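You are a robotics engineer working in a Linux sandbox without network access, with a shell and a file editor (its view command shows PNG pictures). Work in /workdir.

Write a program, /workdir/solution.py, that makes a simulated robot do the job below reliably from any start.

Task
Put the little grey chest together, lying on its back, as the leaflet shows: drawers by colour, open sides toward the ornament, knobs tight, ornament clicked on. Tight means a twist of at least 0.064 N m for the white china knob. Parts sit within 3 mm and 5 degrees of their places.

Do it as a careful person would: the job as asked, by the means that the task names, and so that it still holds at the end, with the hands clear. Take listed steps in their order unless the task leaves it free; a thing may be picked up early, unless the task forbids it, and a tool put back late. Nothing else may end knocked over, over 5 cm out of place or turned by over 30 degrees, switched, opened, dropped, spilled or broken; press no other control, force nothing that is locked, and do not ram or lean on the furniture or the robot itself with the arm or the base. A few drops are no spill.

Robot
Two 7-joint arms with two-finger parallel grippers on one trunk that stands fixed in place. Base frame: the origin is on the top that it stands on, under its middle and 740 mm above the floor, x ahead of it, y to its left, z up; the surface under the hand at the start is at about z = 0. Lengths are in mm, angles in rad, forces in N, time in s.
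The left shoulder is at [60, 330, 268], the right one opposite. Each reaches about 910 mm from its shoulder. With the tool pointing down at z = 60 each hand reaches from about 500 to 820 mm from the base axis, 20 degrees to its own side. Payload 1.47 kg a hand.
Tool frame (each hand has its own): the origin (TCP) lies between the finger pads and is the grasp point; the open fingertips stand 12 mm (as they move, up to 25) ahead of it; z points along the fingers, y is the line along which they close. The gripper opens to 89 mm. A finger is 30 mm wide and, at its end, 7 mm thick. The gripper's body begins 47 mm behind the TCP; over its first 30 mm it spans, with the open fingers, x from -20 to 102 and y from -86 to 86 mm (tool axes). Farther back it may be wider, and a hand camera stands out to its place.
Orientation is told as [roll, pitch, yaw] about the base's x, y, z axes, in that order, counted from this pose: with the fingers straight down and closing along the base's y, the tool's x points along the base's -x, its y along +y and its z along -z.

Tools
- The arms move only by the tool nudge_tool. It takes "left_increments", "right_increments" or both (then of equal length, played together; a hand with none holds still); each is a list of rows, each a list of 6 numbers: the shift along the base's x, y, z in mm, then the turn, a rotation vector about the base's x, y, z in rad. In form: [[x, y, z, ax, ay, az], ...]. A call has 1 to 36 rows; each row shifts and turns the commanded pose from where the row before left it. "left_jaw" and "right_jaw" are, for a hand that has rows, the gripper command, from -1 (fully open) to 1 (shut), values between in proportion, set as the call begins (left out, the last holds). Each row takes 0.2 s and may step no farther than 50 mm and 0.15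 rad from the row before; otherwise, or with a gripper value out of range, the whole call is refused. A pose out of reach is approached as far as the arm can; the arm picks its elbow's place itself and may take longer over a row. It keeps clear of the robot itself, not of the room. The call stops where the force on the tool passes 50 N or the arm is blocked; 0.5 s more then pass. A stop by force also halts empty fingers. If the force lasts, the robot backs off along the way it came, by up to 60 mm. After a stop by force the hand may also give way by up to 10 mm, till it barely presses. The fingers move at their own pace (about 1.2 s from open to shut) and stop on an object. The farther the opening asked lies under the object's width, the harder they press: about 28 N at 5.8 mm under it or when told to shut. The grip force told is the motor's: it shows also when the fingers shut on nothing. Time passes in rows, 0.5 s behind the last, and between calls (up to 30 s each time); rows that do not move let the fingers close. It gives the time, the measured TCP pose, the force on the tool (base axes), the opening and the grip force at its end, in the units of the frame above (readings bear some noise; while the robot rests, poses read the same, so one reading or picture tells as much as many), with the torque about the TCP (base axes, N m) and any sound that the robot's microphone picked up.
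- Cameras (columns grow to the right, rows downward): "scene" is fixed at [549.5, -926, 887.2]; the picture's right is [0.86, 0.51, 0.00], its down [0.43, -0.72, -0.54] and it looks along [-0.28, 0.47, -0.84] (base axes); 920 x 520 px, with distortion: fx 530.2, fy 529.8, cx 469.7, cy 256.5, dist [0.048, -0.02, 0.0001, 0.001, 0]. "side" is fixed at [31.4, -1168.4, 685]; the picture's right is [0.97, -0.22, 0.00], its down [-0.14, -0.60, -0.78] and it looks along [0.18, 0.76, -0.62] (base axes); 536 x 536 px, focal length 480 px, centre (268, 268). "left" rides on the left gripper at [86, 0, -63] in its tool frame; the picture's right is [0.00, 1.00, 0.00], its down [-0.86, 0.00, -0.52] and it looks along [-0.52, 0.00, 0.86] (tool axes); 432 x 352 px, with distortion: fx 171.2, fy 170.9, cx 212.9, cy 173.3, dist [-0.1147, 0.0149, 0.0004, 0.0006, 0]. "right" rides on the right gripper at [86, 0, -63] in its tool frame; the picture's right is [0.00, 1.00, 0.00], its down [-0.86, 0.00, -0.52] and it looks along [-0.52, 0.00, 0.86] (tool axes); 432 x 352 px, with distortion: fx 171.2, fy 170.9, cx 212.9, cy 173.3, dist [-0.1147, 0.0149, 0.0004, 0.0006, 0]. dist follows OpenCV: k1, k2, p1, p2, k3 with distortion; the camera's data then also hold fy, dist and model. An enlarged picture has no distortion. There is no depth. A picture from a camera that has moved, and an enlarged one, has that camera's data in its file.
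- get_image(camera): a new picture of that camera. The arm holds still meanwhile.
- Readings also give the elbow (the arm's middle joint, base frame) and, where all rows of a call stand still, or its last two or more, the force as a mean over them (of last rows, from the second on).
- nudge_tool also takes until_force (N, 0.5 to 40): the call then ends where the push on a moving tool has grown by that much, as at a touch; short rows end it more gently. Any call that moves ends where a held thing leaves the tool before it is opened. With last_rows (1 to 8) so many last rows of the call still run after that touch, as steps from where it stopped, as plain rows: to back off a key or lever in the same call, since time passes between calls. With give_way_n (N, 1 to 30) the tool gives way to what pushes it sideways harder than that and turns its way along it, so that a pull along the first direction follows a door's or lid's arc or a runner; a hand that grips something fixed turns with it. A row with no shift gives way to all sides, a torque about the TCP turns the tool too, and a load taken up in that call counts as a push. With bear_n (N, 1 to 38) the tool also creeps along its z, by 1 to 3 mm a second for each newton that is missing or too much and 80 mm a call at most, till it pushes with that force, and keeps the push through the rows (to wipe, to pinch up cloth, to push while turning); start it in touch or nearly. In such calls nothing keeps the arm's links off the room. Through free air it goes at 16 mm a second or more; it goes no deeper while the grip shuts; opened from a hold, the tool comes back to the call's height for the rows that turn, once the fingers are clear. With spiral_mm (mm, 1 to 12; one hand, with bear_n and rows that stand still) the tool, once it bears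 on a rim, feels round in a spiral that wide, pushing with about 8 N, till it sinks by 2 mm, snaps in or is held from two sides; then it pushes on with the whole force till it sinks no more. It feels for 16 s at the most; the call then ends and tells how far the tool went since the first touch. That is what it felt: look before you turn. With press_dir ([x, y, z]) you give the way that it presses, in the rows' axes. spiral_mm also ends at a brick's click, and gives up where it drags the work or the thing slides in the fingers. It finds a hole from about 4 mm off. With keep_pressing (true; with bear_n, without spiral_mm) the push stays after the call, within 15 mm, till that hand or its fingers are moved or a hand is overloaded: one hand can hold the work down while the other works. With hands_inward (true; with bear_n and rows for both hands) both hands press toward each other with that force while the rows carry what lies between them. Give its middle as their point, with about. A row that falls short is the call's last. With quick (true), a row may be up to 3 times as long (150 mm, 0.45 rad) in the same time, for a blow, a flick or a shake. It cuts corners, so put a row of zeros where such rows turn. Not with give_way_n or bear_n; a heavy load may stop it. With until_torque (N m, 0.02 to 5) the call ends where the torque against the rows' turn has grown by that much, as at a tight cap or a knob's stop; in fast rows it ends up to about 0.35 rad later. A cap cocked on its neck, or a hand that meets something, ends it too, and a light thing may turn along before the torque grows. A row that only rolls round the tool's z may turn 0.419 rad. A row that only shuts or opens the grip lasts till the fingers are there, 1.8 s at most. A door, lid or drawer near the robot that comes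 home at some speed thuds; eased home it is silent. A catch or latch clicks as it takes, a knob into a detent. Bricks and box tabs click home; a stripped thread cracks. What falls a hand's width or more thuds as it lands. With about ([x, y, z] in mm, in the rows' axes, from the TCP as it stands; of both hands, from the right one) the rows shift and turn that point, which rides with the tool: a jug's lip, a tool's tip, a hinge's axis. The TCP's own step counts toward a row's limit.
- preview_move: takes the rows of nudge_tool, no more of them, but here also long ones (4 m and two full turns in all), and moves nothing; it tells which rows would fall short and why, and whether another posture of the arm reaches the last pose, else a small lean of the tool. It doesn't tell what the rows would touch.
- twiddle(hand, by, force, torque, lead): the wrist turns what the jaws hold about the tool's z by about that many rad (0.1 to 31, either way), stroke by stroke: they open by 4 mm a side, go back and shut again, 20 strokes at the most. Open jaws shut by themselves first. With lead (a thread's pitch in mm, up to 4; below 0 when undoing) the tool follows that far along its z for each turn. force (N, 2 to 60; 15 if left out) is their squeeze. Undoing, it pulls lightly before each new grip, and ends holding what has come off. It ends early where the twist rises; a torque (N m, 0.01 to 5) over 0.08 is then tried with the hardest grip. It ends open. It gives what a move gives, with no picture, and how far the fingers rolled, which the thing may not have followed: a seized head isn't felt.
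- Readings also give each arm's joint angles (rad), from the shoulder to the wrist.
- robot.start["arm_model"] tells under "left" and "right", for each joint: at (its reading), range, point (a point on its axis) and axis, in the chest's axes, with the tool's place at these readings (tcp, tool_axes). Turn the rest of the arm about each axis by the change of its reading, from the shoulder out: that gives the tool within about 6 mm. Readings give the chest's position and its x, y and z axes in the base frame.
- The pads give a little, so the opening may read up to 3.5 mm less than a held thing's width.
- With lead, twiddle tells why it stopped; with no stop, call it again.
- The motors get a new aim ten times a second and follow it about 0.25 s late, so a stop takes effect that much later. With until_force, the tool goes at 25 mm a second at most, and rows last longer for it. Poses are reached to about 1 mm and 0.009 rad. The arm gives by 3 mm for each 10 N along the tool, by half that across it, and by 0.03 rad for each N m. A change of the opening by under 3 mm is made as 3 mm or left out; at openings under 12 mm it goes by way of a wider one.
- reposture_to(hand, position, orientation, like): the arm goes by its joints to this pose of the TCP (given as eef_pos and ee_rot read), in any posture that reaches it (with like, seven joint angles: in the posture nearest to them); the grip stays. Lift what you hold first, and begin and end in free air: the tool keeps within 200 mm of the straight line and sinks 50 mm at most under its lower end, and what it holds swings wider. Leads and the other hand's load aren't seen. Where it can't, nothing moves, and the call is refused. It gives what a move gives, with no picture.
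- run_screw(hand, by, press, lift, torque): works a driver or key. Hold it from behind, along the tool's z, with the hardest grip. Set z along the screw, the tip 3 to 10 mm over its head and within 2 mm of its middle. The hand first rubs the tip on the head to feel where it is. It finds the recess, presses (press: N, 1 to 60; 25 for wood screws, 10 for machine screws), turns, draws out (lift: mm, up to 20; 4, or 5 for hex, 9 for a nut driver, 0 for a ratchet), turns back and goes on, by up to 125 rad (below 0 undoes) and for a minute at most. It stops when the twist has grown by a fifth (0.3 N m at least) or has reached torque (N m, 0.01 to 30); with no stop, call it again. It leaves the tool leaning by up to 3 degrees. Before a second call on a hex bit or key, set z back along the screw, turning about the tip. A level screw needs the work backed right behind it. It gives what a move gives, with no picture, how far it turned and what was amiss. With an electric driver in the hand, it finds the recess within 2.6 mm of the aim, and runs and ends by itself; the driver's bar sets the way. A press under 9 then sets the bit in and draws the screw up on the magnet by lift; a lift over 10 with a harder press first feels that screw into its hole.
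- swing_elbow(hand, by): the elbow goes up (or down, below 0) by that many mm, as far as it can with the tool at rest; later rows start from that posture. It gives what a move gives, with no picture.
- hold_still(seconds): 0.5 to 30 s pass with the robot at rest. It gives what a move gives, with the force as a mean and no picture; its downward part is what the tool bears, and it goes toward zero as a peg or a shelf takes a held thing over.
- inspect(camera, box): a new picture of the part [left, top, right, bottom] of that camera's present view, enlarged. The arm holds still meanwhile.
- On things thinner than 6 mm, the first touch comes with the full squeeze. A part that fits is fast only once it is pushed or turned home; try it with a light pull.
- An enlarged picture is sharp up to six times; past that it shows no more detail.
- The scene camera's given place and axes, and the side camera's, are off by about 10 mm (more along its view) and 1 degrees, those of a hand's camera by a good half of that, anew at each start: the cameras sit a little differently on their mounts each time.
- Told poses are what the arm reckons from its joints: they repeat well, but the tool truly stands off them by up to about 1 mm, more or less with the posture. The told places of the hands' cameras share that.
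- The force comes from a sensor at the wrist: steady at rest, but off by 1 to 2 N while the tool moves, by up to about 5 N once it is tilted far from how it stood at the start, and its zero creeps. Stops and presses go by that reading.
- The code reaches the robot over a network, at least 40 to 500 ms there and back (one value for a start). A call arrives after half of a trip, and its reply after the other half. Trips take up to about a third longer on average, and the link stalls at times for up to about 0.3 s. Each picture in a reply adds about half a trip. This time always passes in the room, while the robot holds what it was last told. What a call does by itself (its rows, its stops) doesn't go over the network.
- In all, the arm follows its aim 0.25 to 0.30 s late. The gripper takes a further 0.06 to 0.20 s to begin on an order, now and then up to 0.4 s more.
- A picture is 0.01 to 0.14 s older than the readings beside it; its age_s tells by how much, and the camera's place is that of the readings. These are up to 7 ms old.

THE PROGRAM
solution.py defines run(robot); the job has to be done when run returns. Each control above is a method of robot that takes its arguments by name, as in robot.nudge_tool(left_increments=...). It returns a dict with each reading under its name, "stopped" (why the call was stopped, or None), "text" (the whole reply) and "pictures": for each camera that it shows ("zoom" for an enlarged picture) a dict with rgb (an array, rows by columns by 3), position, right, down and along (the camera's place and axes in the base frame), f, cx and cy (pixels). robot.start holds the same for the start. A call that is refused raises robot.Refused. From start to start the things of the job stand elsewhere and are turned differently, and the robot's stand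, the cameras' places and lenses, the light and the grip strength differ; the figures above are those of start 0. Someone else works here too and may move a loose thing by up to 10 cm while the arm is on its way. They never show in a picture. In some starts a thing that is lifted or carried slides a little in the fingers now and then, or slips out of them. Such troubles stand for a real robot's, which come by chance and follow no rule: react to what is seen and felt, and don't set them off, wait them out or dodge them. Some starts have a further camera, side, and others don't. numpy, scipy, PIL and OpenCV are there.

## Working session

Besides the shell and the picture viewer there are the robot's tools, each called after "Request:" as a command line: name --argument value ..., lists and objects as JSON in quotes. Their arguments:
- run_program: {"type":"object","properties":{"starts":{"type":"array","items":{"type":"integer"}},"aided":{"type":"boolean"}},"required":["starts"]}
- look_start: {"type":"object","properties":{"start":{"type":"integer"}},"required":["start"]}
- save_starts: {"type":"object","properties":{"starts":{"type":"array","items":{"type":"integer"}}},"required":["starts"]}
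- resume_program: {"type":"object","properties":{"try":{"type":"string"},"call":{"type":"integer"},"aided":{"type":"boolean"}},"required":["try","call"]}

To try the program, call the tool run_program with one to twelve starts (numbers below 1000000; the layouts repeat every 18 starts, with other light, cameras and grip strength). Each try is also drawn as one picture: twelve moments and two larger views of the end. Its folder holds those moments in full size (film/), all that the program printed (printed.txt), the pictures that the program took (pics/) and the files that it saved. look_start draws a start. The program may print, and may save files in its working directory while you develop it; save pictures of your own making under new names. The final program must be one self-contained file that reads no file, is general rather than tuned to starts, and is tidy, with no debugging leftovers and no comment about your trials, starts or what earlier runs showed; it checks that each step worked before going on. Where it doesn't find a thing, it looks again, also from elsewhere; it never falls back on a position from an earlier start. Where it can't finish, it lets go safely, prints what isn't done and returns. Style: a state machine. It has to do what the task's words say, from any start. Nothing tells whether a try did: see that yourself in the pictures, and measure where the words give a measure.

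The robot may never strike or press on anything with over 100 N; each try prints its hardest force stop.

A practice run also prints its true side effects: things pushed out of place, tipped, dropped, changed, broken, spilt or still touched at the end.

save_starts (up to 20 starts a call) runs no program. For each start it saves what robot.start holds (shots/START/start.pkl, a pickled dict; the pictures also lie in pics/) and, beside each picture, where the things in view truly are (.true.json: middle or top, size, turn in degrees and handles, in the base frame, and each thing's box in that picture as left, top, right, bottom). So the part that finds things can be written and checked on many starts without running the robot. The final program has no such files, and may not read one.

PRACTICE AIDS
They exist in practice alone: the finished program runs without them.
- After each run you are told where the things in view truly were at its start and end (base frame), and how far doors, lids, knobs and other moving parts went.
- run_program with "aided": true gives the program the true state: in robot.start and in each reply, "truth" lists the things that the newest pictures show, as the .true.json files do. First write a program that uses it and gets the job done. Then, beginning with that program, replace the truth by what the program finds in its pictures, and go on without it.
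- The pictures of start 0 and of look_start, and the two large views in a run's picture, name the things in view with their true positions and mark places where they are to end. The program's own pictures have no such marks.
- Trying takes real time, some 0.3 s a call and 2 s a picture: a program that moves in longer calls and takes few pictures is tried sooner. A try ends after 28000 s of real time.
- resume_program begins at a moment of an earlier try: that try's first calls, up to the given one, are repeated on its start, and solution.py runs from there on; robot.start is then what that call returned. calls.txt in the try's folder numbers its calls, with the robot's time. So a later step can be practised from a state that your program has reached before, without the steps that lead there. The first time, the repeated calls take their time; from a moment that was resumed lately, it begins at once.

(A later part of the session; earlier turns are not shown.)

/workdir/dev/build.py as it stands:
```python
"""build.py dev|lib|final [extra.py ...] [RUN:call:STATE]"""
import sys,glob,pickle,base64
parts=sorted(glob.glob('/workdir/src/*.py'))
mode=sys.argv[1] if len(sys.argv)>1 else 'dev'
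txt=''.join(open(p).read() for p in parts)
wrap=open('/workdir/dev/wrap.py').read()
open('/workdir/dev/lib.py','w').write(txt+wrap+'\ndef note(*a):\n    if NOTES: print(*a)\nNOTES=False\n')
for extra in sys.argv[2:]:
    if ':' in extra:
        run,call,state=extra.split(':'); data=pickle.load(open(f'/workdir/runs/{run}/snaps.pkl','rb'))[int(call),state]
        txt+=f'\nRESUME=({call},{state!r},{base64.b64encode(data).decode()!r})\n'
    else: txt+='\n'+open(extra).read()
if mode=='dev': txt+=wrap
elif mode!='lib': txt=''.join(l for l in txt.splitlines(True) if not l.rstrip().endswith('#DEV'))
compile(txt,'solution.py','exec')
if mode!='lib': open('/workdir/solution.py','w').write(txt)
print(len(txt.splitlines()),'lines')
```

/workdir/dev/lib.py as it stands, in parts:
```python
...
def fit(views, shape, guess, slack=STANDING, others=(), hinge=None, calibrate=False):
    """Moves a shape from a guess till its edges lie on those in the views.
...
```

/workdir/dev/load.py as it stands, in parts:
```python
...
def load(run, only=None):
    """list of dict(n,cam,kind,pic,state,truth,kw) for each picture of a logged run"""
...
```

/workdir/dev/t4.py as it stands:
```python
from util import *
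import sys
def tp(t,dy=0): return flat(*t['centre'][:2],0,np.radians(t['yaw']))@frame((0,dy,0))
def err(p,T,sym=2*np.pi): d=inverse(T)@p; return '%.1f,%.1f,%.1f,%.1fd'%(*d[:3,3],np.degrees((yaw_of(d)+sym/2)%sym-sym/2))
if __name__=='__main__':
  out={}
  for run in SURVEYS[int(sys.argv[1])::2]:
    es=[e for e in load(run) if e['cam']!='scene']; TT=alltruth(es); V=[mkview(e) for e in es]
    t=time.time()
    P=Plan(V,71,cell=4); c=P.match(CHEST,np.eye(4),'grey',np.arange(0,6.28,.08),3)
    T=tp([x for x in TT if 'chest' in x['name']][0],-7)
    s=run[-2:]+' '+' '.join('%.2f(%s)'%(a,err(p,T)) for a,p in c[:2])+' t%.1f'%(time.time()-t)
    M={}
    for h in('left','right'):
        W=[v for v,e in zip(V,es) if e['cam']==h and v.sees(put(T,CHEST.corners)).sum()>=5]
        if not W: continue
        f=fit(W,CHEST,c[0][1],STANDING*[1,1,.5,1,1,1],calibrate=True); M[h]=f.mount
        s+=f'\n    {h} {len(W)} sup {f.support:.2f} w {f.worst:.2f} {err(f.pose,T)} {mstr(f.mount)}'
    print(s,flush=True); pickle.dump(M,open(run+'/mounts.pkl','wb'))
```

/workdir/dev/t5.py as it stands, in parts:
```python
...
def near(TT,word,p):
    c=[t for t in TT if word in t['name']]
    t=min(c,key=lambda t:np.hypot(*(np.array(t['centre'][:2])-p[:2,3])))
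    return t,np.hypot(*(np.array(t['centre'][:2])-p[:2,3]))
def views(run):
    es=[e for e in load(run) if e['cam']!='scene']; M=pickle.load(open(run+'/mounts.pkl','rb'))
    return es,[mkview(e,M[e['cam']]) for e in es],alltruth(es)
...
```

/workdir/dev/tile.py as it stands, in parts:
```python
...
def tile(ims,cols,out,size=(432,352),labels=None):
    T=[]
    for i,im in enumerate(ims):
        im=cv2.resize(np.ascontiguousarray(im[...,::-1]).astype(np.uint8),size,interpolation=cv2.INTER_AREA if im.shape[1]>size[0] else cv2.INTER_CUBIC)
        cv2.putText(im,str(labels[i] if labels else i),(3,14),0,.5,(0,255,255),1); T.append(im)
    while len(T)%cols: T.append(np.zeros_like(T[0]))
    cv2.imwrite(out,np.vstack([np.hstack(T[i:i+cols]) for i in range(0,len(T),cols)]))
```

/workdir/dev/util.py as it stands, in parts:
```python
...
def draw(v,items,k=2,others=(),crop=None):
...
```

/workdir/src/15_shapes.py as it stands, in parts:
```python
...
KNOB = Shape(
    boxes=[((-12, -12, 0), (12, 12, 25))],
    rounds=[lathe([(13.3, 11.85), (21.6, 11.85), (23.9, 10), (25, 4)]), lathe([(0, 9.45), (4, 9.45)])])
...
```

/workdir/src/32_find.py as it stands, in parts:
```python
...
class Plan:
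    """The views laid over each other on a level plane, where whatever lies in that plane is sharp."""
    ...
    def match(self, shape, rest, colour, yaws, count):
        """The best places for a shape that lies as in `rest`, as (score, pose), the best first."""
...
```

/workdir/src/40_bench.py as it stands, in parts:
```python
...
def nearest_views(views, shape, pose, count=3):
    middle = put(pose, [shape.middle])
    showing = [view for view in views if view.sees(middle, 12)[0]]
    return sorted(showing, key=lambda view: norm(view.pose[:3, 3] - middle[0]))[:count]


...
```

```bash
cd /workdir && python dev/build.py lib && for f in t10 t6 t7 t8 t9 load util; do echo "--- $f"; cat dev/$f.py; done; ls runs
```

```text
1597 lines
--- t10
from t5 import *
from util import _R
for run in SURVEYS[int(sys.argv[1])::2]:
    B=Bench(); B.chest,poses,B.free_spots,start=pickle.load(open(run+'/bench.pkl','rb'))
    for p,q in zip(B.parts,poses): p.pose=q
    arms=[Arm(_R(start),n) for n in('left','right')]; PL=Planner(arms,B); t=time.time()
    s=f'{run[-2:]} ({B.chest[0,3]:.0f},{B.chest[1,3]:.0f}) '
    def ways(arm,a,b,part,held):
        arm.reply=dict(start); arm.reply[arm.name+'_joint angles']=a
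        balls=hand_balls(40)
        if held is not None: balls=np.vstack([balls,np.c_[put(held,part.kind.shape.corners),np.zeros(8)]])
        w=next(PL.room(arm,B.things(part)).ways(b,balls),None)
        return 'X' if w is None else '' if len(w)==1 else 'v'
    at={a:PL.parked[a] for a in arms}
    for p in B.parts:
        for _ in range(2):
            try: e=PL.errand(p)
            except Setback as x: s+=f'[NONE {p.name} {p.pose[:2,3].round()}] '; break
            a=e.pick.arm; w=ways(a,at[a],e.pick.joints,p,None)+ways(a,e.pick.joints,e.place.joints,p,inverse(e.grip)); at={x:PL.parked[x] for x in arms}; at[a]=e.place.joints
            f=lambda r: f'{r.merit:.0f}'+('*' if abs(r.joints[4])>2 else '' if r.joints[4]==0 else "'")
            s+=a.name[0]+f(e.pick)+'/'+f(e.place)+w
            if e.aside is None: s+=' '; break
            s+=f'[{p.pose[0,3]:.0f},{p.pose[1,3]:.0f} l{lean_of(e.pick.goal):.2f}]>'; p.pose=e.aside
        p.seated=True
    print(s,f't{time.time()-t:.0f}',flush=True)
--- t6
from t5 import *
ims=[];lab=[]
for run in SURVEYS[int(sys.argv[1])::2]:
    es,V,TT=views(run); s=run[-2:]
    P=Plan(V,22); c=P.match(KNOB,np.eye(4),'white',[0],9)
    tone=P.mean(lambda t:np.moveaxis(t,2,0))
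    for a,p in c:
        if a<.5: continue
        tt,d=near(TT,'knob',p); i,j=((p[:2,3]-P.origin)/P.cell).astype(int); t=tone[:,j-2:j+3,i-2:i+3].mean((1,2))
        W=best(V,p,4); f=fit(W,KNOB,p,np.array([5,5,6,.004,.004,.01]))
        s+=f' | {"x" if d>6 else ""}{t[0]-t[1]:.2f} {t[2]-t[1]:.2f} {t.mean():.2f} z{f.pose[2,3]:.0f}'
    print(s.replace('0.','.'),flush=True)
--- t7
from t5 import *
rows=[]
for run in SURVEYS:
    es,V,TT=views(run)
    W=[v for v in V if v.pose[0,3]>400]
    P=Plan(W,0,np.array([[300.,-1000],[660,860]]),cell=2.0)
    im=np.clip(np.exp(np.moveaxis(P.mean(lambda t:np.moveaxis(t,2,0)),0,2))*150,0,255).astype(np.uint8).copy()
    for t in TT:
        T=flat(*t['centre'][:2],0,np.radians(t['yaw'])); a,b=np.array(t['size'][:2])/2
        q=(put(T,[(a,b,0),(a,-b,0),(-a,-b,0),(-a,b,0)])[:,:2]-P.origin)/2
        cv2.polylines(im,[q.astype(np.int32)],True,(255,0,0),1)
    for x in(450,500,550): cv2.line(im,((x-300)//2,0),((x-300)//2,930),(0,255,255),1) if x==500 else None
    im=np.ascontiguousarray(np.rot90(im)[:,::-1]); cv2.putText(im,run[-2:],(3,170),0,.6,(255,255,0),2); rows.append(im)
cv2.imwrite('../v/a.png',np.hstack([np.vstack(rows[:9]),np.vstack(rows[9:])])[...,::-1])
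--- t8
from t5 import *
ims=[];lab=[]
def box(T,lo,hi):
    C=np.array(list(itertools.product(*zip(lo,hi))),float); return [put(T,[C[i],C[j]]) for i in range(8) for j in range(i) if bin(i^j).count('1')==1]
L=box(np.eye(4),(-100,-35,85),(65,35,105))+box(frame((0,0,100),turn(Y*-.2)),(-17,-17,0),(17,17,600))
def show(v,rgb,k,w):
    im=cv2.resize(rgb,None,fx=k,fy=k,interpolation=cv2.INTER_CUBIC); im=np.clip((im/255.)**.6*255,0,255).astype(np.uint8)
    for l in L:
        q=(v.pixels(np.linspace(l[0],l[1],8))+.5)*k; cv2.polylines(im,[q.astype(np.int32)],False,(255,0,0),1)
    q=(v.pixels(lathe([(0,50)]))+.5)*k; cv2.polylines(im,[q.astype(np.int32)],True,(255,0,0),1)
    c=v.pixels(np.array([[0,0,150.]]))[0]; return cv2.getRectSubPix(im,(w,w),tuple((c+.5)*k))
for s in (1,2,3,5,7):
    st=pickle.load(open(f'../shots/{s}/start.pkl','rb')); p=st['pictures']['scene']; v=View(p,np.eye(4),np.array([[0,0,-999.,1]])); ims.append(show(v,p['rgb'],2,560))
for i,k in((1,3),(1,8),(4,7),(7,2),(7,8)):
    es,V,TT=views(SURVEYS[i]); ims.append(show(V[k],es[k]['pic']['rgb'],4,560))
tile(ims,5,'../v/a.png',(380,380))
--- t9
from t5 import *
from util import _R
for run in SURVEYS[int(sys.argv[1])::2]:
    es,V,TT=views(run); t=time.time()
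    B=Bench(); B.find_chest(V); plans={}
    s=run[-2:]+' '
    for p in B.parts:
        if not B.find(p,V,plans=plans): s+=f'MISSING {p.name} '
        elif p.kind is not ORNAMENTS:
            d=near(TT,{'white':'knob','wood':'divider'}.get(p.colour,p.colour),p.pose)[1]
            if d>4: s+=f'OFF {p.name} {d:.0f} '
    B.map_free_spots(V); s+=f'spots {len(B.free_spots)} t{time.time()-t:.0f}'
    pickle.dump((B.chest,[p.pose for p in B.parts],B.free_spots,es[0]['start']),open(run+'/bench.pkl','wb'))
    print(s,flush=True)
--- load
import sys,json,glob,re,os; sys.path.insert(0,'/workdir/dev')
import numpy as np, cv2
from scipy.spatial.transform import Rotation
def load(run, only=None):
    """list of dict(n,cam,kind,pic,state,truth,kw) for each picture of a logged run"""
    files=sorted([f for f in glob.glob(run+'/pics/*.png') if not os.path.basename(f).startswith('000_')],key=lambda f:int(os.path.basename(f).split('_')[0]))
    out=[];state=None;i=0
    for l in open(run+'/log.jsonl'):
        d=json.loads(l);r=d['reply']
        if d['name']=='start': start=r; state=r; continue
        if 'left_eef_pos' in r: state=r
        for c,p in (r.get('pictures') or {}).items():
            if i>=len(files): break
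            f=files[i];i+=1
            e=dict(n=d['n'],cam=d['kw']['camera'],kind=c,state=state,truth=r.get('truth'),kw=d['kw'],file=f,start=start,pic=dict(p))
            if only is None or only(e): e['pic']['rgb']=cv2.imread(f)[...,::-1].copy(); out.append(e)
    return out
def toolpose(state,h):
    T=np.eye(4);T[:3,:3]=Rotation.from_euler('xyz',state[h+'_ee_rot']).as_matrix()*[-1,1,-1];T[:3,3]=state[h+'_eef_pos'];return T
SURVEYS=sorted(glob.glob('/workdir/runs/01[45]_start*'),key=lambda s:int(s.split('start')[1]))
def alltruth(es):
    T={}
    for e in es:
        for t in e['truth'] or []: T[(t['name'],round(t['centre'][0]/9),round(t['centre'][1]/9))]=t
    return list(T.values())
--- util
from load import *
import lib
from lib import *
from tile import tile
import pickle,time
class _R:
    def __init__(s,st): s.start=st
def arms_at(start,state):
    A=[Arm(_R(start),n) for n in('left','right')]
    for a in A: a.reply=state
    return A
def balls_at(start,state): return np.vstack([a.body() for a in arms_at(start,state)])
def mkview(e,mount=np.eye(4),start=None):
    return View(e['pic'],mount,balls_at(start or e['start'],e['state']))
def draw(v,items,k=2,others=(),crop=None):
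    im=cv2.resize(np.clip(v.image,0,255).astype(np.uint8),None,fx=k,fy=k,interpolation=cv2.INTER_CUBIC)
    allu=[]
    for shape,pose in items:
        E=Edges(v,v.pose,shape,pose,[o for o in others if o[1] is not pose],pose)
        if not len(E.pixels): continue
        o,c=E.nearest(.8); ok=(c>.25)&(abs(o)<2.5*np.hypot(.35,.12*E.scale)); allu.append(E.pixels)
        for u,g in zip(E.pixels,ok): cv2.circle(im,tuple(int(x) for x in ((u+.5)*k-.5)*16),20,(0,255,0) if g else (255,0,0),-1,cv2.LINE_AA,4)
    if crop and allu:
        u=np.vstack(allu)*k; c=(u.min(0)+u.max(0))/2; h=max((u.max(0)-u.min(0)).max()/2+15,60)
        im=cv2.getRectSubPix(im,(int(h*2.45),int(h*2)),tuple(c))
    return im
def pstr(T): return f'{T[:3,3].round(2)} rot {Rotation.from_matrix(T[:3,:3]).as_euler("xyz").round(4)}'
def mstr(M): return f'{M[:3,3].round(2)} {(turn_of(M[:3,:3])*1e3).round(1)}'
002_start6
003_start1
004_start0
005_start6
006_start6
007_start6
008_start6
009_start6
010_start6
011_start6
012_start6
013_start10
014_start18
014_start19
014_start20
014_start21
014_start22
014_start23
014_start24
014_start25
014_start26
015_start27
015_start28
015_start29
015_start30
015_start31
015_start32
015_start33
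015_start34
015_start35
016_start38
016_start42
016_start46
016_start53
017_start46
018_start38
018_start42
018_start46
018_start53
019_start0
019_start3
```

```bash
cd /workdir/dev && cat t5.py | head -30; export OMP_NUM_THREADS=1; (timeout 550 python t9.py 0 > /tmp/a0 2>&1 & timeout 550 python t9.py 1 > /tmp/a1 2>&1; wait); cat /tmp/a0 /tmp/a1
```

```text
from util import *
from t4 import tp,err
import sys
def near(TT,word,p):
    c=[t for t in TT if word in t['name']]
    t=min(c,key=lambda t:np.hypot(*(np.array(t['centre'][:2])-p[:2,3])))
    return t,np.hypot(*(np.array(t['centre'][:2])-p[:2,3]))
def views(run):
    es=[e for e in load(run) if e['cam']!='scene']; M=pickle.load(open(run+'/mounts.pkl','rb'))
    return es,[mkview(e,M[e['cam']]) for e in es],alltruth(es)
def best(V,p,n=3):
    c=p[:3,3]+[0,0,20]
    W=[v for v in V if v.sees(c[None],15)[0]]
    return sorted(W,key=lambda v:norm(v.pose[:3,3]-c))[:n]
if __name__=='__main__':
  for run in SURVEYS[int(sys.argv[1])::2]:
    es,V,TT=views(run); t=time.time(); s=run[-2:]
    P=Plan(V,70)
    for col in ['pink','yellow','green','teal','blue','purple']:
        c=P.match(DRAWER,np.eye(4),col,np.arange(0,3.14,.13),2)
        if not c: s+=f' {col} NONE'; continue
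        tt,d=near(TT,col,c[0][1])
        fs=[fit(best(V,c[0][1]),DRAWER,c[0][1]@flat(0,0,0,k*np.pi/2)) for k in range(4)]; fs.sort(key=lambda f:-f.evidence)
        e=wrap(yaw_of(fs[0].pose)-np.radians(tt['yaw']))
        s+=f' {col[:2]} {c[0][0]:.2f}/{c[1][0] if len(c)>1 else 0:.2f} s{fs[0].support:.2f}/{fs[1].support:.2f}'+(f' BAD{d:.0f}' if d>6 else '')+(f' YAW{e:.2f}' if abs(e)>.1 else '')
    P=Plan(V,22); c=P.match(KNOB,np.eye(4),'white',[0],9); s+='\n   kn'
    for a,p in c:
        tt,d=near(TT,'knob',p); f=fit(best(V,p),KNOB,p); s+=f' {a:.2f}({f.support:.2f})'+('x' if d>6 else '')
    P=Plan(V,74)
    for sh,w in((LONG_DIVIDER,'long'),(SHORT_DIVIDER,'short')):
18 spots 178 t29
20 OFF yellow drawer's knob 5 spots 243 t29
22 spots 143 t29
24 spots 146 t30
26 OFF teal drawer's knob 270 spots 149 t31
28 spots 265 t31
30 OFF long divider 8 OFF right short divider 9 OFF left short divider 8 OFF yellow drawer's knob 4 OFF pink drawer's knob 5 OFF purple drawer's knob 5 OFF blue drawer's knob 7 OFF teal drawer's knob 7 spots 260 t29
32 spots 254 t30
34 spots 149 t30
19 spots 254 t29
21 spots 239 t29
23 spots 258 t29
25 OFF purple drawer's knob 5 OFF teal drawer's knob 5 spots 277 t31
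27 spots 226 t31
29 spots 239 t31
31 spots 161 t29
33 spots 242 t30
35 spots 272 t30
```

```bash
cd /workdir/dev && export OMP_NUM_THREADS=1; (timeout 570 python t10.py 1 > /tmp/b1 2>&1 &) ; cat > t22.py <<'E'
from t5 import *
run=[r for r in SURVEYS if r.endswith('26')][0]
es,V,TT=views(run)
ch,poses,_,_=pickle.load(open(run+'/bench.pkl','rb'))
print(ch[:2,3]); print([p[:2,3].round() for p in poses[9:15]]); print([np.round(t['centre'][:2]) for t in TT if 'knob' in t['name']])
P=Plan(V,22); c=P.match(KNOB,np.eye(4),'white',[0],14); ims=[]
for a,p in c:
    tt,d=near(TT,'knob',p); W=nearest_views(V,KNOB,p); f=fit(W,KNOB,p); print(round(a,2),p[:2,3],round(d),round(f.support,2),f.count)
    if a>.35 and W: ims.append(draw(W[0],[(KNOB,f.pose)],4,crop=True))
tile(ims,5,'../v/a.png',(300,250))
E
python t22.py
```

```text
[ 323.523 -244.834]
[array([ 152., -386.]), array([ 254., -537.]), array([ 166., -452.]), array([ 201., -652.]), array([ 132., -536.]), array([ 521., -533.])]
[array([ 166., -451.]), array([ 131., -536.]), array([ 200., -651.]), array([ 151., -385.]), array([ 272., -402.]), array([ 251., -536.])]
0.85 [ 150. -386.] 1 0.7 46
0.84 [ 250. -538.] 2 0.65 44
0.82 [ 164. -452.] 2 0.6 45
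0.82 [ 200. -654.] 3 0.63 44
0.77 [ 130. -538.] 2 0.76 42
0.76 [ 272. -404.] 2 0.5 46
0.53 [474. 772.] 1191 0.63 43
0.52 [474. 710.] 1130 0.67 42
0.52 [474. 832.] 1250 0.67 46
0.46 [-28. 328.] 735 0.76 26
0.42 [ 524. -542.] 273 0.54 44
0.42 [264. 194.] 590 0.54 43
0.42 [532. 440.] 881 0.48 43
0.41 [532. 620.] 1055 0.43 44
```

View /workdir/v/a.png

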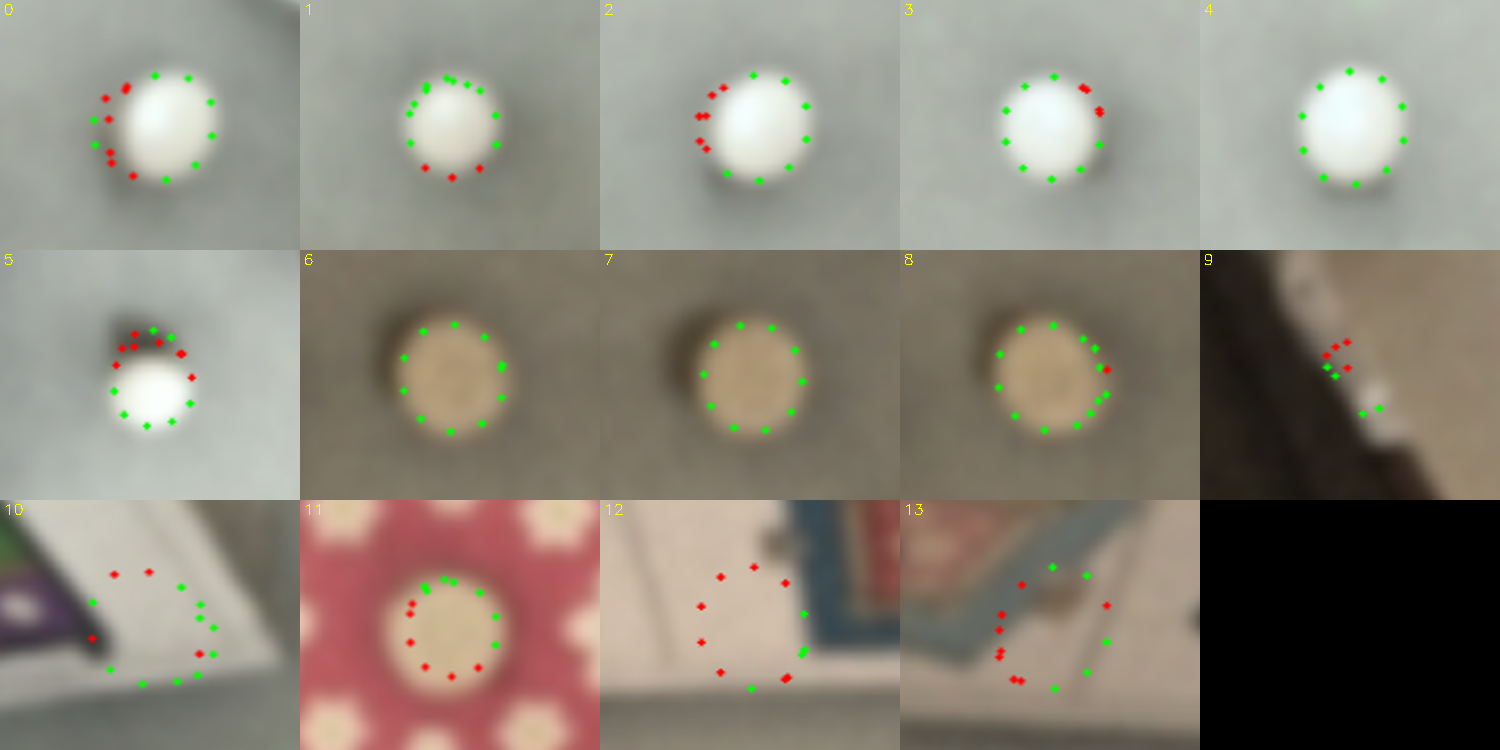

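```bash
cd /workdir && cat /tmp/b1; grep -h -E "press|first|down|twiddle|spiral" runs/018_start42/notes.txt | head -60; grep -h -E "seen|chest" runs/018_start*/notes.txt | awk '{print $1,$2}' | sort | uniq -c | awk '{printf "%s:%s(%s) ",$2,$3,$1}'
```

```text
19 (289,203) r20/28v r21/28 r28/28 l28/28 l15*/15* l24/28v l28/28 l17/28 l28/15*v l28/28 l28/28 l15*/15* l20/28 r26'/26'[92,220 l0.30]>l28/28v r28/28 r16/28  t10
21 (270,201) r21/28 r21/28 r28/28 l28/28 l25/28[219,373 l0.55]>r28/28 l28/28v l28/28 l10*/15*v l28/15*vv l28/28 l25/28 l28/28 l28/28 r27/28 r28/28v l24/28v[158,-236 l0.30]>l28/28  t12
23 (289,28) r21/28 r21/28 r28/28 l28/28 r28/28v l23/28v l28/28 l28/10[215,329 l0.80]>r27/28 l28/28v l28/28 l28/28 l28/28 l28/28 r28/28 l28/28v[194,-319 l0.30]>l28/28 l28/28  t17
25 (354,123) r21/28 r21/28 r28/28 l25/28 l28/28[192,323 l0.80]>l28/28 l28/28 l28/28[275,346 l0.30]>l28/28 l28/28[179,441 l0.55]>l28/28 l27/28 l28/28 l28/28 l28/28 l28/28 l28/28 l25/28 l25/28  t14
27 (310,-23) r21/28 r21/28 r28/28 r27/28 r12/28 l28/28v r28/28v r28/28 l28/28 l28/28 r15*/28 l28/28v l28/28 l27/28 l28/28 r15*/28v  t8
29 (320,86) r21/28 r21/28 r28/28 l28/28 r28/28 l27/28v l21/28 r21/28v l24/28v r28/28 l28/28v l28/28 r28/28 l28/28v r5*/28 r28/28[159,-414 l0.55]>r28/28  t8
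31 (263,-243) r21/10 r21/-2 r28/27 r28/25 r28/28 l28/28v l14/21 l28/28v l28/28 r21/28 r28/28 r28/28[265,-431 l0.30]>r28/28 r9/23'[149,-386 l0.55]>l28/21v r13/28[62,-426 l0.55]>l28/28v r28/28 r28/28  t16
33 (307,-65) r22/28 r21/28 r28/28 r28/28 l28/28v l28/28 r28/28 r28/28 l1/28v r12*/28 l21/28v l28/28 l28/28[217,-331 l0.30]>r28/28v l28/28v l28/28 r18/28  t18
35 (389,50) r21/28 r21/28 r28/28 l19/28 r28/28 l23/28v l28/28 r28/28v[203,284 l0.30]>r28/28 l17/27v l28/28 r28/28 l28/28v l28/28 l28/28 l28/28 r16/-1*[68,-234 l0.80]>l28/28v  t10
   first False [-0.7  0.1 -0.5  2.   1.2 -0.8] [-0.2 -0.3  0.1] [ 0.05 -0.03  0.  ]
   first True [-1.9  0.7 -2.6  2.4  3.2  4. ] [2.  0.1 5.3] [ 0.19  0.22 -0.08]
   down [ -4.2   1.  -33.5   6.4  12.3   4.7] [-0.8 -0.6  1. ] [ 0.09 -0.13  0.02] True
   first True [ 0.   0.8 -3.6 -0.   2.  -2.9] [-0.1 -0.6 -0.3] [ 0.08 -0.02  0.03]
   down [ -1.8   2.  -34.3  -0.   -2.   -3.9] [ 0.2 -0.4  0.6] [ 0.12 -0.02  0.  ] True
   press None 33.16 [-0.1 -0.7  0.9] []
   press 15 36.76 [-6.3  0.1 11.6] []
chest:0.77(1) chest:0.78(1) chest:0.84(1) chest:0.85(1) chest:0.87(1) chest:0.88(3) chest:0.89(1) chest:0.9(6) chest:0.91(4) chest:0.92(7) chest:0.93(12) chest:0.94(3) chest:0.95(9) chest:0.96(6) chest:0.97(2) chest:[0.539(1) chest:[0.592(1) chest:[0.604(1) chest:[0.62(1) seen:0.71(1) seen:0.74(1) seen:0.86(1) seen:0.87(1) seen:0.88(1) seen:0.9(2) seen:0.91(3) seen:0.92(1) seen:0.95(2) seen:0.97(1) seen:0.98(1) seen:0.99(1) seen:1.0(9) 
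```

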